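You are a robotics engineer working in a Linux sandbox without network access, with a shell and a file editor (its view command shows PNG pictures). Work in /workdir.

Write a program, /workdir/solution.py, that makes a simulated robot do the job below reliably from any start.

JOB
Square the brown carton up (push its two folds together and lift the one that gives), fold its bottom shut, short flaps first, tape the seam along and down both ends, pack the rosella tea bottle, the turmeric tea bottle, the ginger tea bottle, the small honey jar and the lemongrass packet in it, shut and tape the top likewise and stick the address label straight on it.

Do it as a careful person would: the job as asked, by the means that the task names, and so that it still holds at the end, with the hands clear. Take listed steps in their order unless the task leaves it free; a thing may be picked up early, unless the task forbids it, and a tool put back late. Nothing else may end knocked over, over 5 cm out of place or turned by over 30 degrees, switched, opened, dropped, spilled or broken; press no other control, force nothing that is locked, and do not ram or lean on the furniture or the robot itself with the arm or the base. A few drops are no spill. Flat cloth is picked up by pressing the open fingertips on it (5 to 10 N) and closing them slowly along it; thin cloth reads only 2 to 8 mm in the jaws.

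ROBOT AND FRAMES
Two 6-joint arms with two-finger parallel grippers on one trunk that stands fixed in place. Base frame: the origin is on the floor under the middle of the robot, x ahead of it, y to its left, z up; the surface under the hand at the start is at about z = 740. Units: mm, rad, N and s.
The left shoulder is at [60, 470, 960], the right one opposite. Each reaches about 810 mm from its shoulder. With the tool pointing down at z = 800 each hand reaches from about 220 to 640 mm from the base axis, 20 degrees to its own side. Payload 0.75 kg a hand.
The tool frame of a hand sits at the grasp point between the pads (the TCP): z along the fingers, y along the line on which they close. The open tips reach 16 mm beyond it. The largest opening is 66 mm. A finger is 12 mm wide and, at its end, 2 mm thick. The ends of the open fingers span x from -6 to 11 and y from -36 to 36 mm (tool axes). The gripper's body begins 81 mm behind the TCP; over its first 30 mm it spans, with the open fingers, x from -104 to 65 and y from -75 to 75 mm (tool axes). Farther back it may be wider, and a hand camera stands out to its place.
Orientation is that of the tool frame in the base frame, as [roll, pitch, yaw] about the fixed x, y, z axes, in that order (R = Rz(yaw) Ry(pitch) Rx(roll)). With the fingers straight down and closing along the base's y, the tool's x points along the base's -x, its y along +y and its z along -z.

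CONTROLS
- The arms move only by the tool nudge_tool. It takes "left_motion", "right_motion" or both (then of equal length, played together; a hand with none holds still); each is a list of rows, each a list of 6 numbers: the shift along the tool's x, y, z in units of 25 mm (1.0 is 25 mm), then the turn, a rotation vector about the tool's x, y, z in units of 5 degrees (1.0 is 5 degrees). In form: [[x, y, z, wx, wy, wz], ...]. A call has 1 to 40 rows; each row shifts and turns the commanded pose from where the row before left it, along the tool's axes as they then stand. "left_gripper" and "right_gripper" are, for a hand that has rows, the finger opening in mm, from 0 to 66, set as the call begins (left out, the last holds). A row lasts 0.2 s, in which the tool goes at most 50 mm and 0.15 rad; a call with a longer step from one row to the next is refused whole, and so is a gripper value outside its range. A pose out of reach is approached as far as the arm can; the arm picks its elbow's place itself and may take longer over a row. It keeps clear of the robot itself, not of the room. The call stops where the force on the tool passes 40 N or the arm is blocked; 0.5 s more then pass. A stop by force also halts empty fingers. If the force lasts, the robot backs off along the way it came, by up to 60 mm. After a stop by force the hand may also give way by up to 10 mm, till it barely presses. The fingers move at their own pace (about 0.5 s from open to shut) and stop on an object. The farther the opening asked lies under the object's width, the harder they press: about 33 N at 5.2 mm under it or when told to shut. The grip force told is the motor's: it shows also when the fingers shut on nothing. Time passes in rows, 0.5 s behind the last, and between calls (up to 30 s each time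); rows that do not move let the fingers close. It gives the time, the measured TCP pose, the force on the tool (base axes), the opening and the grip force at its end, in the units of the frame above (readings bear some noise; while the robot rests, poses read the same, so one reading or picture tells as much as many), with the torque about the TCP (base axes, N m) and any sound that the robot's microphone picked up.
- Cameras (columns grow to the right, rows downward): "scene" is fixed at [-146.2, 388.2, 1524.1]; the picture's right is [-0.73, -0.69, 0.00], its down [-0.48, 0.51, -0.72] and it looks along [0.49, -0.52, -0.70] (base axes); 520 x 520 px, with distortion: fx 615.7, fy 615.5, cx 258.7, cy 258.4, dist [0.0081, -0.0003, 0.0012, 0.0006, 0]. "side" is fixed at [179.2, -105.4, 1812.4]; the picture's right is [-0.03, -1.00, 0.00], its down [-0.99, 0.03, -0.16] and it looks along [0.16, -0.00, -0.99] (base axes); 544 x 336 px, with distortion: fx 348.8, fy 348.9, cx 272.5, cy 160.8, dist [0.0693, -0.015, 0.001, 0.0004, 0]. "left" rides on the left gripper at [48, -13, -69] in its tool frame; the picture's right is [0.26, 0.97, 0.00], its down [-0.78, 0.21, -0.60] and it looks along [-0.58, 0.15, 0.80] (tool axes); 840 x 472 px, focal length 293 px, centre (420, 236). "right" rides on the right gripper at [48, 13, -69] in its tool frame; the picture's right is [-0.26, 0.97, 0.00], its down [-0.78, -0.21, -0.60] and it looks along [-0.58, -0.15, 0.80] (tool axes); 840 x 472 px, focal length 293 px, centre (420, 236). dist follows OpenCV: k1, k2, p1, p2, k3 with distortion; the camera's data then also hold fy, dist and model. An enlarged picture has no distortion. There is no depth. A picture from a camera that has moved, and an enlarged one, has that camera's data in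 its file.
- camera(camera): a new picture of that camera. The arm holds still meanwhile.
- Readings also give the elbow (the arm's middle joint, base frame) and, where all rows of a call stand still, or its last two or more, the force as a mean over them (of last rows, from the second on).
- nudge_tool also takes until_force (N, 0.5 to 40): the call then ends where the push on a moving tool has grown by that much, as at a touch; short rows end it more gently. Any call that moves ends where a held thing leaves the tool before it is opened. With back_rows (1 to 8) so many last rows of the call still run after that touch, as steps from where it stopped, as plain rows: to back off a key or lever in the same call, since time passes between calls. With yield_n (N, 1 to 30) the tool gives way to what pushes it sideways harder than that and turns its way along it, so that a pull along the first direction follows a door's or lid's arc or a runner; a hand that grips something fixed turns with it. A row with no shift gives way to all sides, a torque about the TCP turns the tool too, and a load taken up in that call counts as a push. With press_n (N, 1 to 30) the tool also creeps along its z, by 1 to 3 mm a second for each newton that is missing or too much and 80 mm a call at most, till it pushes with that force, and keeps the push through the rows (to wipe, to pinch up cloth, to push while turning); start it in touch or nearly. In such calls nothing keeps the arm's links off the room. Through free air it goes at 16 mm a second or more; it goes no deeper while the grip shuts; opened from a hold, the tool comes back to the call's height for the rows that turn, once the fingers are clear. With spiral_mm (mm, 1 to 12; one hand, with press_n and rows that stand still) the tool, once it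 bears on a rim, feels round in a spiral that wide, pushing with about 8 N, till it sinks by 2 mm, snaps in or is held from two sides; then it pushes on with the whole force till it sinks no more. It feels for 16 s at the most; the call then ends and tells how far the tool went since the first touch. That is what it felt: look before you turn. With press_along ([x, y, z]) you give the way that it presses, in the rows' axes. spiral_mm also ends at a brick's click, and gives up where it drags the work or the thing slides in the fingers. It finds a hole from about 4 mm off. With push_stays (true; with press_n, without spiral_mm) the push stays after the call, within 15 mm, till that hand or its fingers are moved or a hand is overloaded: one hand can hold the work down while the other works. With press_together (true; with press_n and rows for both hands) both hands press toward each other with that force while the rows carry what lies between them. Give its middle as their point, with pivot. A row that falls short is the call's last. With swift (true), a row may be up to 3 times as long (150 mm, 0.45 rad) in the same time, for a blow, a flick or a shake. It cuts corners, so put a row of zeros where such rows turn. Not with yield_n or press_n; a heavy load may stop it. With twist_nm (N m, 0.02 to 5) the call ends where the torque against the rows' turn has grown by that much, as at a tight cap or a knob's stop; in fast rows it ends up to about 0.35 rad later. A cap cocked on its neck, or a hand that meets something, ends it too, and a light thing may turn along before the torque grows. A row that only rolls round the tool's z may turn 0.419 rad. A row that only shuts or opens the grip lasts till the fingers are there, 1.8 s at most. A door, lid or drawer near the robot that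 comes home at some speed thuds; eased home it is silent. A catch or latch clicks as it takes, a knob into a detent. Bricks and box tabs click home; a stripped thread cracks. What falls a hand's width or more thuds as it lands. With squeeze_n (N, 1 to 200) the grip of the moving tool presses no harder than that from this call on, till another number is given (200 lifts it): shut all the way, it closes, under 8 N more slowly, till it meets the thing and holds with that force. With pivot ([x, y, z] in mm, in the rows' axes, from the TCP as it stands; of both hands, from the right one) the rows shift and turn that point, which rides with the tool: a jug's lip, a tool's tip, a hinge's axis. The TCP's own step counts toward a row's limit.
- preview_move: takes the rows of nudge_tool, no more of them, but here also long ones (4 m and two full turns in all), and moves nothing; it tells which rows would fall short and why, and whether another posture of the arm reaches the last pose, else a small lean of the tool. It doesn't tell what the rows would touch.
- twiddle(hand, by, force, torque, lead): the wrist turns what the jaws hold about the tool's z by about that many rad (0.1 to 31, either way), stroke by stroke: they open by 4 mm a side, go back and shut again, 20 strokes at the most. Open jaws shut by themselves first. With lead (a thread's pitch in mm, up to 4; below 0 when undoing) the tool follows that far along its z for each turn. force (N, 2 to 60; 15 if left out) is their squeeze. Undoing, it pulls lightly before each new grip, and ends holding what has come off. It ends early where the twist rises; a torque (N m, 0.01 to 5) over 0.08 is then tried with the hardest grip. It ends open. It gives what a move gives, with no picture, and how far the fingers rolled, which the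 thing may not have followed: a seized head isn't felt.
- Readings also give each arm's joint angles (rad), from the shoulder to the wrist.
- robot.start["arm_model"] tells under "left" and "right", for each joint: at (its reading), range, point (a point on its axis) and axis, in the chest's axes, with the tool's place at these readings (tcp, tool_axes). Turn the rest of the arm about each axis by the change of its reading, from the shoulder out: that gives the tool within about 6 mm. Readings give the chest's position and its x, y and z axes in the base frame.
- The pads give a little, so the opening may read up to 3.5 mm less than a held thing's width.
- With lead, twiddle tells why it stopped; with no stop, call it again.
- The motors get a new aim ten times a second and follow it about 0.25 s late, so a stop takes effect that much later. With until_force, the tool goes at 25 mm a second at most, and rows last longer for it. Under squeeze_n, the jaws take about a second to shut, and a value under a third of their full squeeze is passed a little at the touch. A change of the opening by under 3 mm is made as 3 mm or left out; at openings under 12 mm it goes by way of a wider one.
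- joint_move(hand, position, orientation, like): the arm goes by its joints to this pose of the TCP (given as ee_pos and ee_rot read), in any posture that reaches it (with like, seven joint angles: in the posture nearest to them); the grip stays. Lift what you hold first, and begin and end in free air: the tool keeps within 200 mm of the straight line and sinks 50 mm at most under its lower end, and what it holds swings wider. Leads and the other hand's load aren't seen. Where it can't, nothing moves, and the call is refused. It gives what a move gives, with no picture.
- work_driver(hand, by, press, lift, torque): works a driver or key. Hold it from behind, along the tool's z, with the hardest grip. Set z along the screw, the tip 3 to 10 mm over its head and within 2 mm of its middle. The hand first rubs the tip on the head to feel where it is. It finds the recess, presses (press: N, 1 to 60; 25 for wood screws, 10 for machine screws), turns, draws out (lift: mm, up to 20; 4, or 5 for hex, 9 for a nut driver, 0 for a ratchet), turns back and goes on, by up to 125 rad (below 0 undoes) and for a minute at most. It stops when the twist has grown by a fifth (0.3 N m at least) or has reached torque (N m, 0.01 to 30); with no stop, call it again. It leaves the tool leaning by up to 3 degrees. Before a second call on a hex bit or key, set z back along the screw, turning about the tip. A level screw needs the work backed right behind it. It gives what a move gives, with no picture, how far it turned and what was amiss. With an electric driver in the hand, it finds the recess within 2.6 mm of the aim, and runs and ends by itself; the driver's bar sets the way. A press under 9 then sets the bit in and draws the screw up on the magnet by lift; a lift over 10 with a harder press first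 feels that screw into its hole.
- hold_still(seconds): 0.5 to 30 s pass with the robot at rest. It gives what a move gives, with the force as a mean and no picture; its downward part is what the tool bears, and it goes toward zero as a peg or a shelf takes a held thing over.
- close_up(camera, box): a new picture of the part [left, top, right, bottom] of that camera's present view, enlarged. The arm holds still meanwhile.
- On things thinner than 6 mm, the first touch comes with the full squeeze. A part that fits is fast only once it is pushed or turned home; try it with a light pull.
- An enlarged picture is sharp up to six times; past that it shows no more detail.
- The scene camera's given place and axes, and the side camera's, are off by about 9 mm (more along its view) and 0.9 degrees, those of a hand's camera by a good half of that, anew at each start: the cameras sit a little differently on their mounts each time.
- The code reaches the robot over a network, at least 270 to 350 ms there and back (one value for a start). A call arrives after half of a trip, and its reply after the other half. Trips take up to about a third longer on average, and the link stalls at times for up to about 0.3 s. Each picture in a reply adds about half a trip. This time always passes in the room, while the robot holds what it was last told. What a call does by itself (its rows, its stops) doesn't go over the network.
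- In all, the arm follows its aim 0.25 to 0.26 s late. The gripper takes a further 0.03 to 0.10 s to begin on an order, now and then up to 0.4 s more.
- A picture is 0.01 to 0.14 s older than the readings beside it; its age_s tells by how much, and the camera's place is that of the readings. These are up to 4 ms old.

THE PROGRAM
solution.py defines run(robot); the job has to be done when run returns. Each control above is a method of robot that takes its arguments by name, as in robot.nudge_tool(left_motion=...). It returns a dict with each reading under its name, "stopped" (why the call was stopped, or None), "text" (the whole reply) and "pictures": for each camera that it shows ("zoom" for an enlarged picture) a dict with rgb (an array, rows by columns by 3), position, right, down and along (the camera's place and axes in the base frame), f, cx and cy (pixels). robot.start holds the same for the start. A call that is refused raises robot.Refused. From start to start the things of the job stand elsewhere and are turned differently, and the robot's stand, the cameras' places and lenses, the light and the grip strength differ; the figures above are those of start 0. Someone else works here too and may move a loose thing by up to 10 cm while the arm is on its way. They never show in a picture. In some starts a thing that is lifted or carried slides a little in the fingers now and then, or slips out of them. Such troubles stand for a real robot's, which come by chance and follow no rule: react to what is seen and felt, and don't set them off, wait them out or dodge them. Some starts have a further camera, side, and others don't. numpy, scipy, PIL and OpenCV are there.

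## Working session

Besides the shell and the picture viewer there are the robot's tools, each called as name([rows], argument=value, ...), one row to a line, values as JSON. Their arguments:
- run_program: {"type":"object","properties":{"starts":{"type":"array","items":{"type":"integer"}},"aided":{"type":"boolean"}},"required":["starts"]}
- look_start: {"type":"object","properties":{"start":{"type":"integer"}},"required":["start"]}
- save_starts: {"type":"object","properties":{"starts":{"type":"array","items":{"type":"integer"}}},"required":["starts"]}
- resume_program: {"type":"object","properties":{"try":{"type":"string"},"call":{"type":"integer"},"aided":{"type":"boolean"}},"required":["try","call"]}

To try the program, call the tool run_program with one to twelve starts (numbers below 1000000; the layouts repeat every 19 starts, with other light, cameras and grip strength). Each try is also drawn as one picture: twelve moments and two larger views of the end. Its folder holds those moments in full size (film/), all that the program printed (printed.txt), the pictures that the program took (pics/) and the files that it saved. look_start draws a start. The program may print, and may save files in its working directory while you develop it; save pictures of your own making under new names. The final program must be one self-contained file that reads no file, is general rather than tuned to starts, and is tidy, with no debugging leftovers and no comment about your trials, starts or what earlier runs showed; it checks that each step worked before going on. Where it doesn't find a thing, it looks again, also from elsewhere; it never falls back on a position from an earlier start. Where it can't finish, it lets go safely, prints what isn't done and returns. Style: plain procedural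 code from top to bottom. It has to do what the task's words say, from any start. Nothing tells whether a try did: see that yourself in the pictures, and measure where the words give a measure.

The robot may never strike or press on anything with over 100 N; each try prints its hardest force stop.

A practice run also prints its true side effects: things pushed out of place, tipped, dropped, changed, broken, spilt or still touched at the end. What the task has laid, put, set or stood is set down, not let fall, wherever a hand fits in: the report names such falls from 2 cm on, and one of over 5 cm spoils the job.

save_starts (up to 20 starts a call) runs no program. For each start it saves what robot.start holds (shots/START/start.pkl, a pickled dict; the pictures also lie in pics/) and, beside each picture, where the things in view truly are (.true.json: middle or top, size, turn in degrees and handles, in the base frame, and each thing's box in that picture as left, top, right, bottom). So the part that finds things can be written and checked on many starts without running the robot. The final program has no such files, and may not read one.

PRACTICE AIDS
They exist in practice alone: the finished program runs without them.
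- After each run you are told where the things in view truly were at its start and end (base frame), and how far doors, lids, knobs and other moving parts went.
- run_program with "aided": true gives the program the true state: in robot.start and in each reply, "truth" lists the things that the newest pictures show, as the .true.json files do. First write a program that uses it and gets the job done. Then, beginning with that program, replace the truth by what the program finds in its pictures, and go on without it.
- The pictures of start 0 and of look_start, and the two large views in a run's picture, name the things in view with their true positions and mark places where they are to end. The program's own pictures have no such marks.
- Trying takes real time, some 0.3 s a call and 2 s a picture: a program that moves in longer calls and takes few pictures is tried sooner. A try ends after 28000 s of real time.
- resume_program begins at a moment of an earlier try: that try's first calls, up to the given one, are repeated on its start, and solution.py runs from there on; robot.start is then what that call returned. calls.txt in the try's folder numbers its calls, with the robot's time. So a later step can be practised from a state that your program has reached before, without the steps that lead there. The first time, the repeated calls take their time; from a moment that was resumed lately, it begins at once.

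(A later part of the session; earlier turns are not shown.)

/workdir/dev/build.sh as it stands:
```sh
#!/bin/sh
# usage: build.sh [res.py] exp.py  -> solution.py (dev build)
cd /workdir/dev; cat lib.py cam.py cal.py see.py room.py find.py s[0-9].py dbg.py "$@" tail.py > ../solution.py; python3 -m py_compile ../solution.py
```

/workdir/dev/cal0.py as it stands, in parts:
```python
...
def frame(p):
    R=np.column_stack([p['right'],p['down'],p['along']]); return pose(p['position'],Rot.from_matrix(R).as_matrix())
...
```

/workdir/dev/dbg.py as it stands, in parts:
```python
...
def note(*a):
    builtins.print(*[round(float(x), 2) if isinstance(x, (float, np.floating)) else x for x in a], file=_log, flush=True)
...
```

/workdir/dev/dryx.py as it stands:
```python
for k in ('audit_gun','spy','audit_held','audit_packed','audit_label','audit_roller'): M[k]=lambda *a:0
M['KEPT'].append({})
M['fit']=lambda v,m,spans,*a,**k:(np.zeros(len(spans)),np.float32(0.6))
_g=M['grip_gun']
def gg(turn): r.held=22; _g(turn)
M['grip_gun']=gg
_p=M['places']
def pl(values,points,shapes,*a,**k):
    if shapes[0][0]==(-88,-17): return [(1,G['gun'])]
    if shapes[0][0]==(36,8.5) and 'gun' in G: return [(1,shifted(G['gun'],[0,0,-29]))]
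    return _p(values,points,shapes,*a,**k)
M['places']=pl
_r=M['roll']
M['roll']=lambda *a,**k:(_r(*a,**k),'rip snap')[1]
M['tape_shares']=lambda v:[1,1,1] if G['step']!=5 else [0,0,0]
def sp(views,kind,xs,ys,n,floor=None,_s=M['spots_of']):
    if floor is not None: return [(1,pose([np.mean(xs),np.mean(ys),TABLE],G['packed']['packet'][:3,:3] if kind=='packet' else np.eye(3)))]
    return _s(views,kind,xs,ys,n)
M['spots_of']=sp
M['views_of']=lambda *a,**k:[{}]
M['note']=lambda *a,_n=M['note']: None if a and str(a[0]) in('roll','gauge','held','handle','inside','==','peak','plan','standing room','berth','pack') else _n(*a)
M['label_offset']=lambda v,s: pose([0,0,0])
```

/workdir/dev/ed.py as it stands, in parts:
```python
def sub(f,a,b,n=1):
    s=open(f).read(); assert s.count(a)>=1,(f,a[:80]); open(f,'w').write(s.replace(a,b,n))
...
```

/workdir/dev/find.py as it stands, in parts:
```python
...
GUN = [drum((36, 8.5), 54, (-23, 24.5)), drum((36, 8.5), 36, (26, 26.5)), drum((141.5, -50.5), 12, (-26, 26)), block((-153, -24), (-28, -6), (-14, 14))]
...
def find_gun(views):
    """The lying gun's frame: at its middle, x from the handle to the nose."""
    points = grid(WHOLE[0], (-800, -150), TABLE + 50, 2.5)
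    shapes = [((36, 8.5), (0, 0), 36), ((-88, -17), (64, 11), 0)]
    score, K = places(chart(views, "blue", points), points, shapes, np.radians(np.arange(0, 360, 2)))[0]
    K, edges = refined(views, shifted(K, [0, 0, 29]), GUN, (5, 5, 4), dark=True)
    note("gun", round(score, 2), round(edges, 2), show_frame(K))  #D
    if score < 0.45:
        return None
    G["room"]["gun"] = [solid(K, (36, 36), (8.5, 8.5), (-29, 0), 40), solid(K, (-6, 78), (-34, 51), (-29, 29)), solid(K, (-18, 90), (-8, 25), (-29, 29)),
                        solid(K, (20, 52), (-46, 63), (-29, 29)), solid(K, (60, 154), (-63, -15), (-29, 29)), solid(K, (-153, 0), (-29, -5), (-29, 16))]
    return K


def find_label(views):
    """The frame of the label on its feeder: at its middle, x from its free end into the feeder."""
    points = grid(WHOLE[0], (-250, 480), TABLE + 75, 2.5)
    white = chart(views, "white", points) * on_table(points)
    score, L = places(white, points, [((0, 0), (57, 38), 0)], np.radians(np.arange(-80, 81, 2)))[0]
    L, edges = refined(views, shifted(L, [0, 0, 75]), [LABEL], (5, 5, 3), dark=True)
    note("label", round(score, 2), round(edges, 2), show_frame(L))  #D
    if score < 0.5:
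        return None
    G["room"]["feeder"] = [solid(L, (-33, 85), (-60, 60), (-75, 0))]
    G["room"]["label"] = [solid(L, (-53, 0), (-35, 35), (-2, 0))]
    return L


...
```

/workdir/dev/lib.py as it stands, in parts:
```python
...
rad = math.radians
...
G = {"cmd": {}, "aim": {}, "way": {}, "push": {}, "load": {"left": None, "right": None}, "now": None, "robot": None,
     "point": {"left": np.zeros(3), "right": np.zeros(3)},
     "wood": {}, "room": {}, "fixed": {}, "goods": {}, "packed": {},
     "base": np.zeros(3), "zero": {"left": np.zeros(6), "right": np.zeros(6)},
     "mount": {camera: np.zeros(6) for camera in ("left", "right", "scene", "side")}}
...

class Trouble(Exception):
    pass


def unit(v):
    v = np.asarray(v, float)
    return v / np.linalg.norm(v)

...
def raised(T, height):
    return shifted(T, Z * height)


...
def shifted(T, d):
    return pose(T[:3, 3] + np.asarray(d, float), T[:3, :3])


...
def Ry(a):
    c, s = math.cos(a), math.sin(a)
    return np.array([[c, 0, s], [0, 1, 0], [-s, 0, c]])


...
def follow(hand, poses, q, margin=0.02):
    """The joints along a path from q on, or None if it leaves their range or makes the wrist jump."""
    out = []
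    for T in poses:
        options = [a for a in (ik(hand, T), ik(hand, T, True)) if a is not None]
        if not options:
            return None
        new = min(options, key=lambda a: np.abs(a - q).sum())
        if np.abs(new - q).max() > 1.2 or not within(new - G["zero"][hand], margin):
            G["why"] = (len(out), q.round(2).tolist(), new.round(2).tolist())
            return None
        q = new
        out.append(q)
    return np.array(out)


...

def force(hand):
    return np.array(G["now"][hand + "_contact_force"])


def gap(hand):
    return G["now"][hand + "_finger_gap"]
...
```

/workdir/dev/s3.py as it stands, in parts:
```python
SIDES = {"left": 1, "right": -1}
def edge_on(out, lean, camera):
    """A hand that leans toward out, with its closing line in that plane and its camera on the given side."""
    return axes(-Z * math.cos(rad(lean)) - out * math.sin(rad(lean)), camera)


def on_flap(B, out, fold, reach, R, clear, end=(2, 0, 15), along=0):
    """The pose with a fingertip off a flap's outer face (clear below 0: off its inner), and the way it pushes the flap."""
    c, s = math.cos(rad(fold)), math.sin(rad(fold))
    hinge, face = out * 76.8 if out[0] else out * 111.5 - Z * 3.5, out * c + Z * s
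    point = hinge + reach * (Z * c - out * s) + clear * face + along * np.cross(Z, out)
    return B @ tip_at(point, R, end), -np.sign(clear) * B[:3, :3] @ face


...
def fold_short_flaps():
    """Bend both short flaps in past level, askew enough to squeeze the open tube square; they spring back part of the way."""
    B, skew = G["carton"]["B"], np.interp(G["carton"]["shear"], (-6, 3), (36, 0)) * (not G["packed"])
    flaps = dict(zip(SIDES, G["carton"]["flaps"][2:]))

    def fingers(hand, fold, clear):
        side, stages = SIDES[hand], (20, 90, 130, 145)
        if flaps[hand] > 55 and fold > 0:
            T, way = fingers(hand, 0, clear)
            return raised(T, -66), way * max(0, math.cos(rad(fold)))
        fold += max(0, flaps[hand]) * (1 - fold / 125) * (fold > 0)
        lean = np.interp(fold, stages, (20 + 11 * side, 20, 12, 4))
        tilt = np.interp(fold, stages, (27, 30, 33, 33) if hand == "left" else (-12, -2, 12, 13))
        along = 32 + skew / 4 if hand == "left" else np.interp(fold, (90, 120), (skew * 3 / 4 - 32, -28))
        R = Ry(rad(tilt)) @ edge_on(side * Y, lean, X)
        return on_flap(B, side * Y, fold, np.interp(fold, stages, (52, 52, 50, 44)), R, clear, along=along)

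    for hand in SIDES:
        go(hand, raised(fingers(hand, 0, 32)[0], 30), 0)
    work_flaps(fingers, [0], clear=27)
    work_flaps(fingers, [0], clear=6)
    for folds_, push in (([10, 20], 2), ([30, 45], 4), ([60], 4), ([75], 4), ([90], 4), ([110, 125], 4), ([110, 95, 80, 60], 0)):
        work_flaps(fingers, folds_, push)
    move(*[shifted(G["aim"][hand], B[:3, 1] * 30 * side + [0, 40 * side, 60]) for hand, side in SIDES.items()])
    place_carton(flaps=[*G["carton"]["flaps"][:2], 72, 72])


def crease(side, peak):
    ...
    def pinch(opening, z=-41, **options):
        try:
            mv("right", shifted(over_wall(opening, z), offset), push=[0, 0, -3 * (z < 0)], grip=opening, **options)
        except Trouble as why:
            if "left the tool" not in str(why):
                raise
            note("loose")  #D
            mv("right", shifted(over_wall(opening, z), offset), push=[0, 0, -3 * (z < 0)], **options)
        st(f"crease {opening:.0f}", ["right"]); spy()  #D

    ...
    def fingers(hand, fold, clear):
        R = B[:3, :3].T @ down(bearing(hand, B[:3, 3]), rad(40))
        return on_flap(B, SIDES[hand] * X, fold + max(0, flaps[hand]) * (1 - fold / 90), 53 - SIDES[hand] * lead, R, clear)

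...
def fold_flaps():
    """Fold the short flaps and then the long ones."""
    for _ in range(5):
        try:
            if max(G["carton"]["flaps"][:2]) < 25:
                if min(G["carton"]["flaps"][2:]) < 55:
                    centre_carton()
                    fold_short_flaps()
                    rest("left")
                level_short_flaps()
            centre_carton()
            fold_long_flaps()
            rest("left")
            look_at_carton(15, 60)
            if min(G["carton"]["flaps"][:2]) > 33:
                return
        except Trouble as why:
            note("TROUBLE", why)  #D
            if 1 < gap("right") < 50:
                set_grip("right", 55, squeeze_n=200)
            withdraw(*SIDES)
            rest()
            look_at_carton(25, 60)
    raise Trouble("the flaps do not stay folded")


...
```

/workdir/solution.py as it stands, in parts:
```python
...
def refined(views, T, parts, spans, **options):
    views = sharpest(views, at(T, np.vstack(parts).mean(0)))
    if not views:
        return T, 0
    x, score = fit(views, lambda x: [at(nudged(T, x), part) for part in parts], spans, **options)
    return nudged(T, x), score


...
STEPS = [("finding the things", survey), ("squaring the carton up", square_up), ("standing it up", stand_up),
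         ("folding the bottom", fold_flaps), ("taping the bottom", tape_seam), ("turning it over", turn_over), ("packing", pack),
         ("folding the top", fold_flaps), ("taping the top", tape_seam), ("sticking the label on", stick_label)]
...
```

```bash
cd /workdir/dev; python3 - <<'EOF'
from ed import *
import re,glob
sub('s3.py','''        side, stages = SIDES[hand], (20, 90, 130, 145)
        if flaps[hand] > 55 and fold > 0:
            T, way = fingers(hand, 0, clear)
            return raised(T, -66), way * max(0, math.cos(rad(fold)))
        fold += max(0, flaps[hand]) * (1 - fold / 125) * (fold > 0)
''','''        side, stages = SIDES[hand], (20, 90, 130, 145)
        if flaps[hand] > 55:
            T, way = on_flap(B, side * Y, 0, -14, Ry(rad(8 + 19 * side)) @ edge_on(side * Y, 20 + 11 * side, X), clear)
            return T, way * max(0, math.cos(rad(fold)))
        fold += max(0, flaps[hand]) * (1 - fold / 125)
''')
sub('s3.py','''    """Bend both short flaps in past level, askew enough to squeeze the open tube square; they spring back part of the way."""
''','''    """Bend both short flaps in past level, askew enough to squeeze the open tube square; they spring back part of the way.

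    A hand whose flap is folded already braces the wall instead."""
''')
for f in glob.glob('s[0-9].py'):
    t=open(f).read(); t=t.replace('note("TROUBLE", why)  #D','report(why)'); open(f,'w').write(t)
sub('lib.py','''class Trouble(Exception):
    pass
''','''class Trouble(Exception):
    """Something did not go as it should."""


def report(why):
    print(f"Looking again, because {why}.")
''')
sub('lib.py','new.round(2).tolist())\n','new.round(2).tolist())  #D\n')
sub('s6.py','''        except Trouble as why:
            note("FAILED"''','''        except Exception as why:
            note("FAILED"''')
open('dbg.py','a').write('\ndef report(why): note("TROUBLE", why)\n')
EOF
cat cam.py cal.py; cat dbg.py | head -60
```

```text
def small(x):
    return pose(x[:3], Rot.from_rotvec(x[3:6]).as_matrix())


def camera_pose(view, zero, mount):
    camera, T = view["camera"], shifted(view["given"], G["base"])
    if camera in SHOULDER:
        T = fk(camera, view["q"] + zero[camera])[0] @ view["in tool"]
    return T @ small(mount[camera])


def as_view(camera, p):
    R = Rot.from_matrix(np.column_stack([p["right"], p["down"], p["along"]])).as_matrix()
    view = {"camera": camera, "rgb": np.ascontiguousarray(p["rgb"]), "given": pose(p["position"], R),
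            "K": np.array([[p["f"], 0, p["cx"]], [0, p.get("fy", p["f"]), p["cy"]], [0, 0, 1.0]]),
            "dist": np.array(p.get("dist", np.zeros(5)), float), "size": p["rgb"].shape[:2]}
    if camera in SHOULDER:
        view["q"] = read_joints(camera)
        view["in tool"] = inv(fk(camera, view["q"])[0]) @ shifted(view["given"], G["base"])
    view["T"] = camera_pose(view, G["zero"], G["mount"])
    return view


def picture(camera, box=None):
    if box is None:
        return as_view(camera, call("camera", camera=camera)["pictures"][camera])
    return as_view(camera, call("close_up", camera=camera, box=box)["pictures"]["zoom"])


def project(view, points):
    d = at(inv(view["T"]), points)
    depth = np.maximum(d[..., 2], 1e-3)
    x, y = np.clip(d[..., 0] / depth, -2, 2), np.clip(d[..., 1] / depth, -2, 2)
    k1, k2, p1, p2, k3 = view["dist"]
    r = np.minimum(x * x + y * y, 1.5)
    s = 1 + r * (k1 + r * (k2 + r * k3))
    x, y = x * s + 2 * p1 * x * y + p2 * (r + 2 * x * x), y * s + p1 * (r + 2 * y * y) + 2 * p2 * x * y
    K = view["K"]
    return np.stack([K[0, 2] + K[0, 0] * x, K[1, 2] + K[1, 1] * y], -1)


def rays(view, pixels):
    """Unit rays in the camera's axes."""
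    flat = cv2.undistortPoints(np.asarray(pixels, float).reshape(-1, 1, 2), view["K"], view["dist"])[:, 0]
    d = np.c_[flat, np.ones(len(flat))]
    return d / np.linalg.norm(d, axis=1, keepdims=True)


def close_view(camera, point, radius):
    """An enlarged picture of a fixed camera round a point."""
    view = G["fixed"][camera]
    rows_, columns = view["size"]
    u, v = project(view, point)
    h = min(view["K"][0, 0] * radius / at(inv(view["T"]), point)[2], rows_ / 2)
    w = h * columns / rows_
    u, v = np.clip(u, w, columns - w), np.clip(v, h, rows_ - h)
    return picture(camera, [int(u - w), int(v - h), int(u + w), int(v + h)])


def features(view):
    grey = cv2.cvtColor(view["rgb"], cv2.COLOR_RGB2GRAY)
    lit = (cv2.GaussianBlur(grey, (0, 0), 4) > 70).astype(np.uint8)
    points, d = cv2.SIFT_create(1500, contrastThreshold=0.02, enable_precise_upscale=True).detectAndCompute(grey, lit)
    if len(points) < 2:
        return np.zeros((0, 3)), np.zeros((0, 128))
    return rays(view, [p.pt for p in points]), np.sqrt(d / (d.sum(1, keepdims=True) + 1e-6))


def matches(views):
    """Rows of two views' numbers and the rays along which they see the same spot."""
    found = [features(v) for v in views]
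    out = []
    for i, (rays_a, a) in enumerate(found):
        for j, (rays_b, b) in enumerate(found[:i]):
            if len(a) and len(b) and np.linalg.norm(views[i]["T"][:3, 3] - views[j]["T"][:3, 3]) > 40:
                alike = a @ b.T
                n, k = np.arange(len(a)), alike.argmax(1)
                best, mutual = alike[n, k], alike.argmax(0)[k] == n
                alike[n, k] = 0
                good = mutual & (1 - best < 0.64 * (1 - alike.max(1)))
                out.append(np.c_[np.tile([i, j], (good.sum(), 1)), rays_a[good], rays_b[k[good]]])
    return np.vstack(out)


def corrections(x):
    """Joint zeros and camera mounts for 36 unknowns, each in units of its likely size."""
    x = x.reshape(6, 6)
    zero = {h: x[i] * np.radians([1.0, 0.6, 0.6, 3, 3, 3]) for i, h in enumerate(SHOULDER)}
    size = {"left": 0.5, "right": 0.5, "scene": 1, "side": 1}
    return zero, {c: x[2 + i] * np.repeat([8, rad(0.8)], 3) * k for i, (c, k) in enumerate(size.items())}


def misses(views, pairs, x):
    """By what angle each pair of rays fails to meet, whether they meet ahead of both cameras, and at what height if they cross well."""
    T = np.array([camera_pose(v, *corrections(x)) for v in views])
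    A, B = T[pairs[:, 0].astype(int)], T[pairs[:, 1].astype(int)]
    a, b = np.einsum("nij,nj->ni", A[:, :3, :3], pairs[:, 2:5]), np.einsum("nij,nj->ni", B[:, :3, :3], pairs[:, 5:8])
    base = B[:, :3, 3] - A[:, :3, 3]
    na, nb, c = np.cross(base, a), np.cross(base, b), np.cross(a, b)
    crossing = (c * c).sum(1) + 1e-12
    depth_a, depth_b = (nb * c).sum(1) / crossing, (na * c).sum(1) / crossing
    height = np.where(crossing > 0.09, A[:, 2, 3] + a[:, 2] * depth_a, 0)
    return (na * b).sum(1) / np.sqrt((na ** 2 + nb ** 2).sum(1)), np.minimum(depth_a, depth_b) > 150, height


def adjust(views):
    """Find the joints' zeros and the cameras' mounts under which all views agree; returns how many rays agree.

    The robot's height follows from the spots seen on the table and, 11 mm higher, on the flat carton."""
    x, pairs = np.zeros(36), matches(views)
    miss, ahead, _ = misses(views, pairs, x)
    pairs = pairs[ahead & (np.abs(miss) < 0.15)]
    for scale in (0.05, 0.03, 0.02, 0.012, 0.008, 0.005, 0.003, 0.002, 0.002, 0.0015, 0.0015, 0.0015):
        miss, ahead, height = misses(views, pairs, x)
        weight = ahead / (1 + (miss / scale) ** 2) / scale / 2
        J = np.array([(misses(views, pairs, x + d)[0] - miss) / 1e-3 for d in np.eye(36) * 1e-3]).T * weight[:, None]
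        x -= np.linalg.solve(J.T @ J + np.eye(36), J.T @ (weight * miss) + x)
    G["zero"], G["mount"] = corrections(x)
    heights = height[np.abs(miss) < 0.003, None] - TABLE - [0, 11]
    G["base"] = G["base"] - Z * max(np.arange(-15, 15, 0.25), key=lambda rise: np.exp(-(heights - rise) ** 2 / 18).sum())
    for view in views:
        view["T"] = camera_pose(view, G["zero"], G["mount"])
    return len(heights)


import time, pickle, json, builtins, copy
_log = open("log.txt", "w")
np.set_printoptions(precision=1, suppress=True, linewidth=220)
def note(*a):
    builtins.print(*[round(float(x), 2) if isinstance(x, (float, np.floating)) else x for x in a], file=_log, flush=True)
import resource
def show_frame(T): return f"({T[0,3]:.0f},{T[1,3]:.0f},{deg(math.atan2(-T[0,1],T[1,1])):.0f})"
REC, KEPT, TRUTH = [], [], {}
G["n"] = 0
def state():
    return copy.deepcopy({k: ({c: {a: b for a, b in w.items() if a not in ("rgb", "truth")} for c, w in v.items()} if k == "fixed" else v) for k, v in G.items() if k not in ("robot", "now", "last")})
_call = call
def call(name, **args):
    if REC and name not in ("camera", "close_up") or REC and REC[-1]["name"] not in ("camera", "close_up"): REC[-1]["G"] = state()
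    r = _call(name, **args)
    G["n"] += 1
    REC.append({"name": name, "args": args, "n": G["n"], "reply": {k: v for k, v in r.items() if k not in ("pictures", "text")}})
    for t in r.get("truth", []): TRUTH[t["name"]] = dict(t, n=G["n"])
    return r
_picture = picture
def picture(camera, box=None):
    v = _picture(camera, box); v["file"] = f"{G['n']:03d}_{'zoom' if box else camera}"; return v
def truth(name=None, age=0):
    F, d = G.get("frame", np.eye(4)), {}
    for n, t in TRUTH.items():
        if t["n"] < G["n"] - age: continue
        d[n] = t = dict(t)
        for k in ("centre", "top"):
            if t.get(k) is not None and np.ndim(t[k]) == 1: t[k] = at(F, t[k]).round(1)
        if t.get("yaw") is not None: t["yaw"] = round(t["yaw"] + deg(math.atan2(F[1, 0], F[0, 0])), 1)
    return d if name is None else d.get(name) or next((t for n, t in d.items() if n.endswith(name)), None)
def keep(tag, views):
    KEPT.append({"tag": tag, "n": G["n"], "views": [{k: v for k, v in w.items() if k not in ("rgb", "tint")} for w in views], "G": state(), "truth": truth(age=6)})
def st(tag="", hands=("left", "right")):
    s = f"{tag} #{G['n']} t={G['now']['time_s']:.0f}"
    for h in hands:
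        T = tool(h); s += f" |{h[0]} {T[:3,3].round().astype(int)} e={(T[:3,3]-G['aim'][h][:3,3]).round().astype(int)} F={force(h).round().astype(int)} g={gap(h):.1f}"
    if G["now"].get("heard"): s += f" <{G['now']['heard']}>"
    note(s)
def cs(tag=""):
    d = truth(); s = "   " + tag; c = d.get("brown carton")
    if c: s += f" C={np.array(c['centre']).astype(int)} {c['yaw']:g}/{c['tilt']}"
    for n, t in sorted(d.items()):
        if t.get("now") and abs(t["now"]) > 2 and "back wall" not in n and "carton" in n:
            w = n.split()[2:]; s += " " + w[0][0] + w[1][0] + f"={t['now']:.0f}"
    note(s)
def _goods(age): return {n: t for n, t in truth(age=age).items() if n.endswith(("bottle", "jar", "packet"))}
def fit_frame():
    if not TRUTH: return
    mine = np.array([T[:2, 3] for T in G["goods"].values()] + [G["label"][:2, 3]])
    a = np.array([t["centre"][:2] for n, t in truth(age=99).items() if n.endswith(("bottle", "jar", "packet", "address label"))], float)
    b = mine[np.linalg.norm(mine - a[:, None], axis=2).argmin(1)]; A, B = a - a.mean(0), b - b.mean(0)
    t = math.atan2((A[:, 0] * B[:, 1] - A[:, 1] * B[:, 0]).sum(), (A * B).sum()); G["frame"] = pose([*b.mean(0), 0], Rz(t)) @ pose([*-a.mean(0), 0])
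    g = truth("tape gun", 99)
    note("frame", round(deg(t), 1), b.mean(0) - a.mean(0), "resid", np.linalg.norm(at(G["frame"], np.c_[a, 0 * a[:, 0]])[:, :2] - b, axis=1).max(), {k: int(v) for k, v in G["table"].items()}, "gun", g and (g["centre"][:2] - G["gun"][:2, 3], round(g["yaw"] - deg(heading_of(G["gun"])), 1)))
    audit_carton("flat", 99)
def audit_goods(recent=False):
    mine = np.array([T[:2, 3] for T in G["goods"].values()]).reshape(-1, 2); out = []
```

```bash
cd /workdir/dev; cat > final.py <<'EOF'
#!/usr/bin/env python3
"""final.py [out]: the tidy single file"""
import re,sys,ast,builtins
HEAD='''"""Set up a carton, pack it, tape it shut and label it.

The hands' cameras first correct the arms' readings. Each step then finds its things in the pictures, plans its moves
in a model of the room, and checks by sight, touch or sound that it worked; STEPS, at the end, lists them in order.
Lengths are in mm and forces in N; a pose or frame is a 4 x 4 matrix in the base frame.
"""
'''
PARTS=[('lib',None),('cam','Cameras'),('cal','Correcting the readings'),('see','Colours and outlines'),('room','The room, and ways through it'),('find','Finding the things'),
 ('s1','Surveying the table, and handling the goods'),('s2','Squaring the carton up'),('s3','Folding the flaps'),('s4','Taping'),('s5','Turning over and packing'),('s6','The label, and the job as a whole')]
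out=HEAD
for f,title in PARTS:
    t=''.join(l for l in open(f'/workdir/dev/{f}.py') if not l.rstrip().endswith('#D')).strip('\n')+'\n'
    out+=(f'\n\n# ---- {title} ----\n\n' + ('\n' if t.startswith('def ') else '') if title else '')+t
tree=ast.parse(out)
top=set()
for n in tree.body:
    if isinstance(n,(ast.FunctionDef,ast.ClassDef)):
        assert n.name not in top,n.name; top.add(n.name)
    elif isinstance(n,(ast.Import,ast.ImportFrom)): top|={a.asname or a.name for a in n.names}
    else: top|={m.id for m in ast.walk(n) if isinstance(m,ast.Name) and isinstance(m.ctx,ast.Store)}
loads={m.id for m in ast.walk(tree) if isinstance(m,ast.Name) and isinstance(m.ctx,ast.Load)}
print('unused:',sorted(top-loads-{'run'}))
for n in tree.body:
    if isinstance(n,ast.FunctionDef):
        st={m.id for m in ast.walk(n) if isinstance(m,ast.Name) and not isinstance(m.ctx,ast.Load)}|{m.arg for m in ast.walk(n) if isinstance(m,ast.arg)}|{m.name for m in ast.walk(n) if isinstance(m,(ast.FunctionDef,ast.ExceptHandler)) and m.name}
        ld={m.id for m in ast.walk(n) if isinstance(m,ast.Name) and isinstance(m.ctx,ast.Load)}
        und=ld-st-top-set(dir(builtins)); un=st-ld-{'_',n.name}
        if und or un: print(n.name,'undefined',und,'unused',un)
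open(sys.argv[1] if len(sys.argv)>1 else '/workdir/solution.py','w').write(out)
print(len(out.splitlines()),'lines, longest',max(map(len,out.splitlines())))
EOF
chmod +x final.py; ./final.py /tmp/final.py; ./build.sh e0.py; (./dry2.py 13 9 1 7 10 > /tmp/o1 2>&1 & ./dry2.py 5 11 4 8 16 > /tmp/o2 2>&1; wait); sleep 1; grep -hE "##|TROUB|FAIL|CRASH|DRY|END|Error|spots" /tmp/o1 /tmp/o2 | tr '\n' ';' | sed 's/##/\n##/g'
```

```text
unused: ['force']
find_flat undefined set() unused {'x'}
find_gun undefined set() unused {'edges'}
find_label undefined set() unused {'edges'}
pinned undefined set() unused {'x'}
hand_over_spots undefined set() unused {'found'}
2439 lines, longest 153

## 13 cpu 23;spots 10 10;spots 0 4;spots 40 15;spots 10 25;spots 30 30;END 805 1980 MB 110;
## 9 cpu 21;spots 5 10;spots 0 4;spots 40 25;spots 40 15;END 779 1922 MB 154;
## 1 cpu 21;spots 30 15;spots 18 52;spots 25 40;spots 5 15;spots 15 30;END 784 1934 MB 173;
## 7 cpu 26;spots 40 25;spots 12 36;spots 40 15;spots 30 40;spots 40 15;END 774 1925 MB 174;
## 10 cpu 24;spots 0 5;spots 6 38;spots 10 25;spots 35 35;END 777 1924 MB 174;
## 5 cpu 24;spots 0 0;spots 0 0;spots 40 50;spots 34 32;spots 40 20;spots 40 25;spots 40 20;END 803 1974 MB 109;
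## 11 cpu 22;spots 40 42;spots 40 15;spots 30 40;spots 40 15;END 773 1911 MB 153;
## 4 cpu 22;spots 25 15;spots 20 30;spots 35 35;spots 40 15;END 776 1915 MB 174;
## 8 cpu 25;spots 0 0;spots 0 0;spots 10 40;spots 10 2;spots 40 15;spots 40 20;spots 40 15;END 809 1982 MB 174;
## 16 cpu 25;spots 0 25;spots 40 6;spots 40 15;spots 40 35;spots 40 15;END 763 1883 MB 175;
```

```bash
cd /workdir/dev; python3 - <<'EOF'
from ed import *
sub('lib.py','''def force(hand):
    return np.array(G["now"][hand + "_contact_force"])


''','')
open('dbg.py','a').write('def force(hand): return np.array(G["now"][hand + "_contact_force"])\n')
sub('find.py','K, edges = refined(views, shifted(K, [0, 0, 29]), GUN, (5, 5, 4), dark=True)','K, _ = refined(views, shifted(K, [0, 0, 29]), GUN, (5, 5, 4), dark=True)')
sub('find.py','note("gun", round(score, 2), round(edges, 2),','note("gun", round(score, 2), round(_, 2),')
sub('find.py','L, edges = refined(','L, _ = refined(')
sub('find.py','note("label", round(score, 2), round(edges, 2),','note("label", round(score, 2), round(_, 2),')
EOF
./final.py /tmp/final.py; ./build.sh e0.py; ./dry2.py 0 | grep -E "##|TROUB|FAIL|CRASH|DRY|END|Error"; df -h /workdir | tail -1; du -sh ../runs
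```

```text
unused: []
find_flat undefined set() unused {'x'}
pinned undefined set() unused {'x'}
hand_over_spots undefined set() unused {'found'}
2435 lines, longest 153
## 0 cpu 22
END 752 1850 MB 109
/dev/vda        252G  6.3G   75G   8% /
4.4G	../runs
```

run_program(starts=[9,6,13,37,38,20,27,30,31,33,35,40], aided=true)

```text
start 9: the program ran to its end; ended at 2150 s after 1126 calls; force stops 1, the hardest at 41 N; side effects: none; picture: runs/083_start9/film.png
truly, at the start (base frame, mm): brown carton middle [353.0, -207.0, 742.0], turned -97.0 degrees; rosella tea bottle middle [502.0, -72.0, 795.0], turned -80.0 degrees; brown carton inside top [294.0, -201.0, 818.0], turned -97.0 degrees; turmeric tea bottle middle [300.0, 29.0, 795.0], turned 178.0 degrees; ginger tea bottle middle [291.0, 120.0, 795.0], turned -78.0 degrees; small honey jar middle [371.0, -45.0, 772.0], turned 73.0 degrees; lemongrass packet middle [453.0, 163.0, 770.0], turned -138.0 degrees; address label middle [482.0, 34.0, 815.0], turned -85.0 degrees; label feeder middle [508.0, 36.0, 777.0], turned -85.0 degrees; brown carton left wall middle [357.0, -173.0, 748.0], turned to 2.0 degrees (shut 90.0, open 0.0); brown carton back wall middle [336.0, -356.0, 751.0], turned to 178.0 degrees (shut 90.0, open 0.0); brown carton left bottom flap middle [258.0, -161.0, 748.0], turned to 0.0 degrees (shut 90.0, open 0.0); brown carton front bottom flap middle [250.0, -195.0, 742.0], turned to 0.0 degrees (shut 90.0, open 0.0); brown carton left top flap middle [456.0, -184.0, 748.0], turned to 0.0 degrees (shut 90.0, open 0.0); brown carton back bottom flap middle [233.0, -344.0, 751.0], turned to 0.0 degrees (shut 90.0, open 0.0); brown carton front top flap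 middle [456.0, -219.0, 742.0], turned to 0.0 degrees (shut 90.0, open 0.0)
truly, at the end (base frame, mm): brown carton middle [316.0, -233.0, 807.0], turned 156.0 degrees; rosella tea bottle middle [315.0, -198.0, 799.0], turned 103.0 degrees; brown carton inside top [348.0, -163.0, 748.0], turned 156.0 degrees; turmeric tea bottle middle [348.0, -163.0, 799.0], turned -104.0 degrees; ginger tea bottle middle [364.0, -117.0, 799.0], turned -81.0 degrees; small honey jar middle [401.0, -150.0, 779.0], turned 47.0 degrees; lemongrass packet middle [313.0, -117.0, 777.0], turned 65.0 degrees; address label middle [338.0, -191.0, 875.0], turned -114.0 degrees; brown carton front top flap middle [332.0, -198.0, 873.0], turned to 90.2 degrees (shut 90.0, open 0.0); brown carton left top flap middle [413.0, -193.0, 869.0], turned to 89.9 degrees (shut 90.0, open 0.0); blue tape gun middle [415.0, -572.0, 769.0], turned 18.0 degrees; brown carton left wall middle [448.0, -208.0, 807.0], turned to 88.7 degrees (shut 90.0, open 0.0); brown carton back top flap middle [361.0, -127.0, 873.0], turned to 90.2 degrees (shut 90.0, open 0.0); brown carton right top flap middle [279.0, -132.0, 869.0], turned to 89.9 degrees (shut 90.0, open 0.0); brown carton front bottom flap middle [332.0, -198.0, 742.0], turned to 90.0 degrees (shut 90.0, open 0.0); brown carton left bottom flap middle [413.0, -193.0, 745.0], turned to 89.7 degrees (shut 90.0, open 0.0)
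truly, parts that move: brown carton left wall turns from 90 (shut) to 0 (open) degrees: 2 at the start, 2 to 134 on the way, 88.7 at the end; brown carton back wall turns from 90 (shut) to 0 (open) degrees: 178 at the start, 46 to 178 on the way, 91.3 at the end; brown carton left bottom flap turns from 90 (shut) to 0 (open) degrees: 0 at the start, 0 to 164.7 on the way, 89.7 at the end; brown carton front bottom flap turns from 90 (shut) to 0 (open) degrees: 0 at the start, -1.5 to 90.4 on the way, 90 at the end; brown carton left top flap turns from 90 (shut) to 0 (open) degrees: 0 at the start, 0 to 138.2 on the way, 89.9 at the end; brown carton back bottom flap turns from 90 (shut) to 0 (open) degrees: 0 at the start, -7.5 to 90.5 on the way, 90 at the end; brown carton front top flap turns from 90 (shut) to 0 (open) degrees: 0 at the start, -68.3 to 90.3 on the way, 90.2 at the end; brown carton right wall turns from 90 (shut) to 0 (open) degrees: 2 at the start, 2 to 134 on the way, 88.7 at the end
The carton is packed, taped and labelled.

start 6: the program ran to its end; ended at 2044 s after 1112 calls; force stops 0; side effects: none; picture: runs/083_start6/film.png
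truly, at the start (base frame, mm): brown carton middle [363.0, -175.0, 742.0], turned -90.0 degrees; rosella tea bottle middle [500.0, -28.0, 795.0], turned 103.0 degrees; brown carton inside top [303.0, -175.0, 818.0], turned -90.0 degrees; turmeric tea bottle middle [288.0, 209.0, 795.0], turned 49.0 degrees; ginger tea bottle middle [360.0, 232.0, 795.0], turned -72.0 degrees; small honey jar middle [352.0, -26.0, 772.0], turned -101.0 degrees; lemongrass packet middle [356.0, 114.0, 770.0], turned 95.0 degrees; address label middle [478.0, 75.0, 815.0], turned -90.0 degrees; brown carton left wall middle [363.0, -140.0, 748.0], turned to 2.0 degrees (shut 90.0, open 0.0); brown carton left bottom flap middle [263.0, -140.0, 748.0], turned to 0.0 degrees (shut 90.0, open 0.0); brown carton front bottom flap middle [259.0, -175.0, 742.0], turned to 0.0 degrees (shut 90.0, open 0.0); brown carton left top flap middle [463.0, -140.0, 748.0], turned to 0.0 degrees (shut 90.0, open 0.0); brown carton front top flap middle [467.0, -175.0, 742.0], turned to 0.0 degrees (shut 90.0, open 0.0); brown carton back wall middle [363.0, -325.0, 751.0], turned to 178.0 degrees (shut 90.0, open 0.0); brown carton back bottom flap middle [259.0, -325.0, 751.0], turned to 0.0 degrees (shut 90.0, open 0.0); brown carton right wall middle [363.0, -360.0, 744.0], turned to 2.0 degrees (shut 90.0, open 0.0)
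truly, at the end (base frame, mm): brown carton middle [315.0, -234.0, 807.0], turned 158.0 degrees; rosella tea bottle middle [346.0, -171.0, 799.0], turned 135.0 degrees; brown carton inside top [345.0, -164.0, 748.0], turned 158.0 degrees; turmeric tea bottle middle [368.0, -121.0, 799.0], turned 59.0 degrees; ginger tea bottle middle [319.0, -210.0, 799.0], turned 111.0 degrees; small honey jar middle [401.0, -151.0, 779.0], turned 158.0 degrees; lemongrass packet middle [310.0, -128.0, 777.0], turned 64.0 degrees; address label middle [331.0, -192.0, 875.0], turned -109.0 degrees; brown carton front top flap middle [330.0, -199.0, 873.0], turned to 90.2 degrees (shut 90.0, open 0.0); brown carton left top flap middle [412.0, -192.0, 869.0], turned to 89.9 degrees (shut 90.0, open 0.0); blue tape gun middle [364.0, -571.0, 769.0], turned 11.0 degrees; brown carton left wall middle [448.0, -206.0, 807.0], turned to 89.3 degrees (shut 90.0, open 0.0); brown carton back top flap middle [358.0, -127.0, 873.0], turned to 90.2 degrees (shut 90.0, open 0.0); brown carton right top flap middle [276.0, -135.0, 869.0], turned to 89.9 degrees (shut 90.0, open 0.0); brown carton front bottom flap middle [330.0, -199.0, 742.0], turned to 90.0 degrees (shut 90.0, open 0.0); brown carton left bottom flap middle [412.0, -192.0, 745.0], turned to 89.7 degrees (shut 90.0, open 0.0)
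truly, parts that move: brown carton left wall turns from 90 (shut) to 0 (open) degrees: 2 at the start, 2 to 135 on the way, 89.3 at the end; brown carton left bottom flap turns from 90 (shut) to 0 (open) degrees: 0 at the start, 0 to 163.4 on the way, 89.7 at the end; brown carton front bottom flap turns from 90 (shut) to 0 (open) degrees: 0 at the start, 0 to 90.4 on the way, 90 at the end; brown carton left top flap turns from 90 (shut) to 0 (open) degrees: 0 at the start, 0 to 138.2 on the way, 89.9 at the end; brown carton front top flap turns from 90 (shut) to 0 (open) degrees: 0 at the start, -69.4 to 90.3 on the way, 90.2 at the end; brown carton back wall turns from 90 (shut) to 0 (open) degrees: 178 at the start, 45 to 178 on the way, 90.7 at the end; brown carton back bottom flap turns from 90 (shut) to 0 (open) degrees: 0 at the start, -8.1 to 90.5 on the way, 90 at the end; brown carton right wall turns from 90 (shut) to 0 (open) degrees: 2 at the start, 2 to 135 on the way, 89.3 at the end
The carton is packed, taped and labelled.

start 13: the program ran to its end; ended at 2596 s after 1356 calls; force stops 0; side effects: none; picture: runs/083_start13/film.png
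truly, at the start (base frame, mm): brown carton middle [526.0, -246.0, 742.0], turned -121.0 degrees; rosella tea bottle middle [434.0, 206.0, 795.0], turned -180.0 degrees; brown carton inside top [475.0, -215.0, 818.0], turned -121.0 degrees; turmeric tea bottle middle [452.0, 20.0, 795.0], turned -173.0 degrees; ginger tea bottle middle [348.0, 103.0, 795.0], turned 110.0 degrees; small honey jar middle [415.0, -47.0, 772.0], turned 83.0 degrees; lemongrass packet middle [330.0, 238.0, 770.0], turned -62.0 degrees; address label middle [558.0, 80.0, 815.0], turned -66.0 degrees; label feeder middle [581.0, 91.0, 777.0], turned -66.0 degrees; brown carton front bottom flap middle [437.0, -192.0, 742.0], turned to 0.0 degrees (shut 90.0, open 0.0); brown carton left bottom flap middle [458.0, -164.0, 748.0], turned to 0.0 degrees (shut 90.0, open 0.0); brown carton back bottom flap middle [359.0, -320.0, 751.0], turned to 0.0 degrees (shut 90.0, open 0.0); brown carton right bottom flap middle [344.0, -352.0, 744.0], turned to -0.0 degrees (shut 90.0, open 0.0); brown carton left wall middle [544.0, -216.0, 748.0], turned to 2.0 degrees (shut 90.0, open 0.0); brown carton back wall middle [448.0, -374.0, 751.0], turned to 178.0 degrees (shut 90.0, open 0.0); brown carton right wall middle [429.0, -404.0, 744.0], turned to 2.0 degrees (shut 90.0, open 0.0)
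truly, at the end (base frame, mm): brown carton middle [360.0, -190.0, 807.0], turned 148.0 degrees; rosella tea bottle middle [397.0, -129.0, 799.0], turned 53.0 degrees; brown carton inside top [401.0, -125.0, 748.0], turned 148.0 degrees; turmeric tea bottle middle [421.0, -84.0, 799.0], turned -161.0 degrees; ginger tea bottle middle [364.0, -158.0, 799.0], turned -59.0 degrees; small honey jar middle [453.0, -127.0, 779.0], turned 58.0 degrees; lemongrass packet middle [371.0, -78.0, 777.0], turned -119.0 degrees; address label middle [377.0, -154.0, 875.0], turned -124.0 degrees; brown carton front top flap middle [380.0, -157.0, 873.0], turned to 90.2 degrees (shut 90.0, open 0.0); brown carton left top flap middle [460.0, -163.0, 869.0], turned to 90.0 degrees (shut 90.0, open 0.0); brown carton left wall middle [494.0, -182.0, 807.0], turned to 87.7 degrees (shut 90.0, open 0.0); brown carton back top flap middle [416.0, -89.0, 873.0], turned to 90.3 degrees (shut 90.0, open 0.0); brown carton right top flap middle [337.0, -83.0, 866.0], turned to 94.1 degrees (shut 90.0, open 0.0); blue tape gun middle [538.0, -626.0, 769.0], turned 18.0 degrees; brown carton front bottom flap middle [380.0, -157.0, 742.0], turned to 90.0 degrees (shut 90.0, open 0.0); brown carton left bottom flap middle [460.0, -163.0, 745.0], turned to 89.7 degrees (shut 90.0, open 0.0)
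truly, parts that move: brown carton front bottom flap turns from 90 (shut) to 0 (open) degrees: 0 at the start, 0 to 90.4 on the way, 90 at the end; brown carton left bottom flap turns from 90 (shut) to 0 (open) degrees: 0 at the start, 0 to 166.6 on the way, 89.7 at the end; brown carton back bottom flap turns from 90 (shut) to 0 (open) degrees: 0 at the start, -11.6 to 90.5 on the way, 90 at the end; brown carton right bottom flap turns from 90 (shut) to 0 (open) degrees: -0 at the start, -0 to 165.3 on the way, 89.7 at the end; brown carton left wall turns from 90 (shut) to 0 (open) degrees: 2 at the start, 2 to 135 on the way, 87.7 at the end; brown carton back wall turns from 90 (shut) to 0 (open) degrees: 178 at the start, 45 to 178 on the way, 92.3 at the end; brown carton right wall turns from 90 (shut) to 0 (open) degrees: 2 at the start, 2 to 135 on the way, 87.7 at the end; brown carton back top flap turns from 90 (shut) to 0 (open) degrees: 0 at the start, -72.1 to 90.4 on the way, 90.3 at the end
The carton is packed, taped and labelled.

start 37: the program ran to its end; ended at 2283 s after 1187 calls; force stops 0; side effects: none; picture: runs/083_start37/film.png
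truly, at the start (base frame, mm): brown carton middle [477.0, -272.0, 742.0], turned -73.0 degrees; rosella tea bottle middle [288.0, -73.0, 795.0], turned 166.0 degrees; brown carton inside top [420.0, -289.0, 818.0], turned -73.0 degrees; turmeric tea bottle middle [270.0, 60.0, 795.0], turned -88.0 degrees; ginger tea bottle middle [342.0, 184.0, 795.0], turned 179.0 degrees; small honey jar middle [399.0, -2.0, 772.0], turned -82.0 degrees; lemongrass packet middle [426.0, 113.0, 770.0], turned -149.0 degrees; address label middle [567.0, -10.0, 815.0], turned -77.0 degrees; brown carton left bottom flap middle [371.0, -267.0, 748.0], turned to 0.0 degrees (shut 90.0, open 0.0); brown carton front bottom flap middle [377.0, -302.0, 742.0], turned to 0.0 degrees (shut 90.0, open 0.0); brown carton left wall middle [467.0, -238.0, 748.0], turned to 2.0 degrees (shut 90.0, open 0.0); label feeder middle [592.0, -4.0, 777.0], turned -77.0 degrees; brown carton back bottom flap middle [421.0, -445.0, 751.0], turned to 0.0 degrees (shut 90.0, open 0.0)
truly, at the end (base frame, mm): brown carton middle [300.0, -225.0, 807.0], turned 154.0 degrees; rosella tea bottle middle [338.0, -162.0, 799.0], turned 37.0 degrees; brown carton inside top [334.0, -156.0, 748.0], turned 154.0 degrees; turmeric tea bottle middle [312.0, -206.0, 799.0], turned 106.0 degrees; ginger tea bottle middle [357.0, -117.0, 799.0], turned -167.0 degrees; small honey jar middle [393.0, -149.0, 779.0], turned -147.0 degrees; lemongrass packet middle [304.0, -114.0, 777.0], turned -119.0 degrees; address label middle [316.0, -187.0, 876.0], turned -117.0 degrees; brown carton front top flap middle [317.0, -191.0, 873.0], turned to 90.2 degrees (shut 90.0, open 0.0); brown carton left top flap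 middle [400.0, -189.0, 869.0], turned to 89.9 degrees (shut 90.0, open 0.0); brown carton left wall middle [434.0, -205.0, 807.0], turned to 89.5 degrees (shut 90.0, open 0.0); blue tape gun middle [434.0, -617.0, 769.0], turned 7.0 degrees; brown carton back top flap middle [351.0, -121.0, 873.0], turned to 90.2 degrees (shut 90.0, open 0.0); brown carton right top flap middle [268.0, -123.0, 869.0], turned to 89.9 degrees (shut 90.0, open 0.0); brown carton left bottom flap middle [400.0, -189.0, 745.0], turned to 89.7 degrees (shut 90.0, open 0.0); brown carton front bottom flap middle [317.0, -191.0, 742.0], turned to 90.0 degrees (shut 90.0, open 0.0)
truly, parts that move: brown carton left bottom flap turns from 90 (shut) to 0 (open) degrees: 0 at the start, -1.3 to 165.5 on the way, 89.7 at the end; brown carton front bottom flap turns from 90 (shut) to 0 (open) degrees: 0 at the start, -2.4 to 90.5 on the way, 90 at the end; brown carton left wall turns from 90 (shut) to 0 (open) degrees: 2 at the start, 2 to 135 on the way, 89.5 at the end; brown carton back bottom flap turns from 90 (shut) to 0 (open) degrees: 0 at the start, -11.7 to 90.5 on the way, 90 at the end; brown carton left top flap turns from 90 (shut) to 0 (open) degrees: 0 at the start, 0 to 138.2 on the way, 89.9 at the end; brown carton back wall turns from 90 (shut) to 0 (open) degrees: 178 at the start, 45 to 178 on the way, 90.5 at the end; brown carton front top flap turns from 90 (shut) to 0 (open) degrees: 0 at the start, -66.8 to 90.3 on the way, 90.2 at the end; brown carton right bottom flap turns from 90 (shut) to 0 (open) degrees: -0 at the start, -6.5 to 167.5 on the way, 89.7 at the end
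The carton is packed, taped and labelled.

start 38: the program ran to its end; ended at 2027 s after 1069 calls; force stops 0; side effects: none; picture: runs/083_start38/film.png
truly, at the start (base frame, mm): brown carton middle [363.0, -175.0, 742.0], turned -90.0 degrees; rosella tea bottle middle [433.0, 181.0, 795.0], turned -143.0 degrees; brown carton inside top [303.0, -175.0, 818.0], turned -90.0 degrees; turmeric tea bottle middle [262.0, -6.0, 795.0], turned -8.0 degrees; ginger tea bottle middle [250.0, 204.0, 795.0], turned -158.0 degrees; small honey jar middle [338.0, 15.0, 772.0], turned -98.0 degrees; lemongrass packet middle [336.0, 215.0, 770.0], turned 102.0 degrees; address label middle [478.0, 75.0, 815.0], turned -90.0 degrees; brown carton left wall middle [363.0, -140.0, 748.0], turned to 2.0 degrees (shut 90.0, open 0.0); brown carton left top flap middle [463.0, -140.0, 748.0], turned to 0.0 degrees (shut 90.0, open 0.0); brown carton front top flap middle [467.0, -175.0, 742.0], turned to 0.0 degrees (shut 90.0, open 0.0); brown carton left bottom flap middle [263.0, -140.0, 748.0], turned to 0.0 degrees (shut 90.0, open 0.0); brown carton front bottom flap middle [259.0, -175.0, 742.0], turned to 0.0 degrees (shut 90.0, open 0.0); label feeder middle [504.0, 75.0, 777.0], turned -90.0 degrees; brown carton back wall middle [363.0, -325.0, 751.0], turned to 178.0 degrees (shut 90.0, open 0.0); brown carton back top flap middle [467.0, -325.0, 751.0], turned to 0.0 degrees (shut 90.0, open 0.0)
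truly, at the end (base frame, mm): brown carton middle [320.0, -241.0, 807.0], turned 156.0 degrees; rosella tea bottle middle [371.0, -127.0, 799.0], turned -125.0 degrees; brown carton inside top [351.0, -171.0, 748.0], turned 156.0 degrees; turmeric tea bottle middle [329.0, -219.0, 799.0], turned -172.0 degrees; ginger tea bottle middle [353.0, -176.0, 799.0], turned 167.0 degrees; small honey jar middle [408.0, -161.0, 779.0], turned -116.0 degrees; lemongrass packet middle [317.0, -130.0, 777.0], turned 67.0 degrees; address label middle [338.0, -200.0, 875.0], turned -114.0 degrees; brown carton front top flap middle [335.0, -206.0, 873.0], turned to 90.2 degrees (shut 90.0, open 0.0); brown carton left top flap middle [416.0, -200.0, 869.0], turned to 89.9 degrees (shut 90.0, open 0.0); blue tape gun middle [369.0, -569.0, 769.0], turned 12.0 degrees; brown carton left wall middle [452.0, -215.0, 807.0], turned to 88.7 degrees (shut 90.0, open 0.0); brown carton back top flap middle [363.0, -134.0, 873.0], turned to 90.2 degrees (shut 90.0, open 0.0); brown carton right top flap middle [282.0, -139.0, 869.0], turned to 89.9 degrees (shut 90.0, open 0.0); brown carton front bottom flap middle [335.0, -206.0, 742.0], turned to 90.0 degrees (shut 90.0, open 0.0); brown carton left bottom flap middle [416.0, -200.0, 745.0], turned to 89.7 degrees (shut 90.0, open 0.0)
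truly, parts that move: brown carton left wall turns from 90 (shut) to 0 (open) degrees: 2 at the start, 2 to 135 on the way, 88.7 at the end; brown carton left top flap turns from 90 (shut) to 0 (open) degrees: 0 at the start, 0 to 138.2 on the way, 89.9 at the end; brown carton front top flap turns from 90 (shut) to 0 (open) degrees: 0 at the start, -72.3 to 90.3 on the way, 90.2 at the end; brown carton left bottom flap turns from 90 (shut) to 0 (open) degrees: 0 at the start, 0 to 163 on the way, 89.7 at the end; brown carton front bottom flap turns from 90 (shut) to 0 (open) degrees: 0 at the start, -0.7 to 90.4 on the way, 90 at the end; brown carton back wall turns from 90 (shut) to 0 (open) degrees: 178 at the start, 45 to 178 on the way, 91.3 at the end; brown carton back top flap turns from 90 (shut) to 0 (open) degrees: 0 at the start, -74.8 to 90.3 on the way, 90.2 at the end; brown carton back bottom flap turns from 90 (shut) to 0 (open) degrees: 0 at the start, -11 to 90.4 on the way, 90 at the end
The carton is packed, taped and labelled.

start 20: the program ran to its end; ended at 2112 s after 1135 calls; force stops 0; side effects: none; picture: runs/083_start20/film.png
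truly, at the start (base frame, mm): brown carton middle [514.0, -147.0, 742.0], turned -90.0 degrees; rosella tea bottle middle [373.0, 212.0, 795.0], turned 42.0 degrees; brown carton inside top [454.0, -147.0, 818.0], turned -90.0 degrees; turmeric tea bottle middle [348.0, 60.0, 795.0], turned -10.0 degrees; ginger tea bottle middle [414.0, 282.0, 795.0], turned 37.0 degrees; small honey jar middle [532.0, 16.0, 772.0], turned 161.0 degrees; lemongrass packet middle [429.0, 115.0, 770.0], turned 114.0 degrees; address label middle [578.0, 125.0, 815.0], turned -90.0 degrees; brown carton front bottom flap middle [410.0, -147.0, 742.0], turned to 0.0 degrees (shut 90.0, open 0.0); brown carton left bottom flap middle [414.0, -112.0, 748.0], turned to 0.0 degrees (shut 90.0, open 0.0); brown carton back bottom flap middle [411.0, -297.0, 751.0], turned to 0.0 degrees (shut 90.0, open 0.0); brown carton left wall middle [514.0, -111.0, 748.0], turned to 2.0 degrees (shut 90.0, open 0.0); brown carton right bottom flap middle [416.0, -332.0, 744.0], turned to -0.0 degrees (shut 90.0, open 0.0); brown carton back wall middle [515.0, -296.0, 751.0], turned to 178.0 degrees (shut 90.0, open 0.0); brown carton right wall middle [516.0, -332.0, 744.0], turned to 2.0 degrees (shut 90.0, open 0.0); brown carton left top flap middle [614.0, -111.0, 748.0], turned to 0.0 degrees (shut 90.0, open 0.0)
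truly, at the end (base frame, mm): brown carton middle [334.0, -218.0, 807.0], turned 157.0 degrees; rosella tea bottle middle [379.0, -97.0, 799.0], turned 60.0 degrees; brown carton inside top [364.0, -148.0, 748.0], turned 157.0 degrees; turmeric tea bottle middle [343.0, -189.0, 799.0], turned 172.0 degrees; ginger tea bottle middle [365.0, -146.0, 799.0], turned 64.0 degrees; small honey jar middle [422.0, -134.0, 779.0], turned 178.0 degrees; lemongrass packet middle [326.0, -103.0, 777.0], turned 69.0 degrees; address label middle [345.0, -178.0, 876.0], turned -113.0 degrees; brown carton front top flap middle [349.0, -183.0, 873.0], turned to 90.2 degrees (shut 90.0, open 0.0); brown carton left top flap middle [431.0, -176.0, 869.0], turned to 89.9 degrees (shut 90.0, open 0.0); blue tape gun middle [464.0, -519.0, 769.0], turned 11.0 degrees; brown carton left wall middle [466.0, -191.0, 807.0], turned to 89.4 degrees (shut 90.0, open 0.0); brown carton back top flap middle [377.0, -112.0, 873.0], turned to 90.2 degrees (shut 90.0, open 0.0); brown carton right top flap middle [295.0, -118.0, 869.0], turned to 89.9 degrees (shut 90.0, open 0.0); brown carton front bottom flap middle [349.0, -183.0, 742.0], turned to 90.0 degrees (shut 90.0, open 0.0); brown carton left bottom flap middle [431.0, -176.0, 745.0], turned to 89.7 degrees (shut 90.0, open 0.0)
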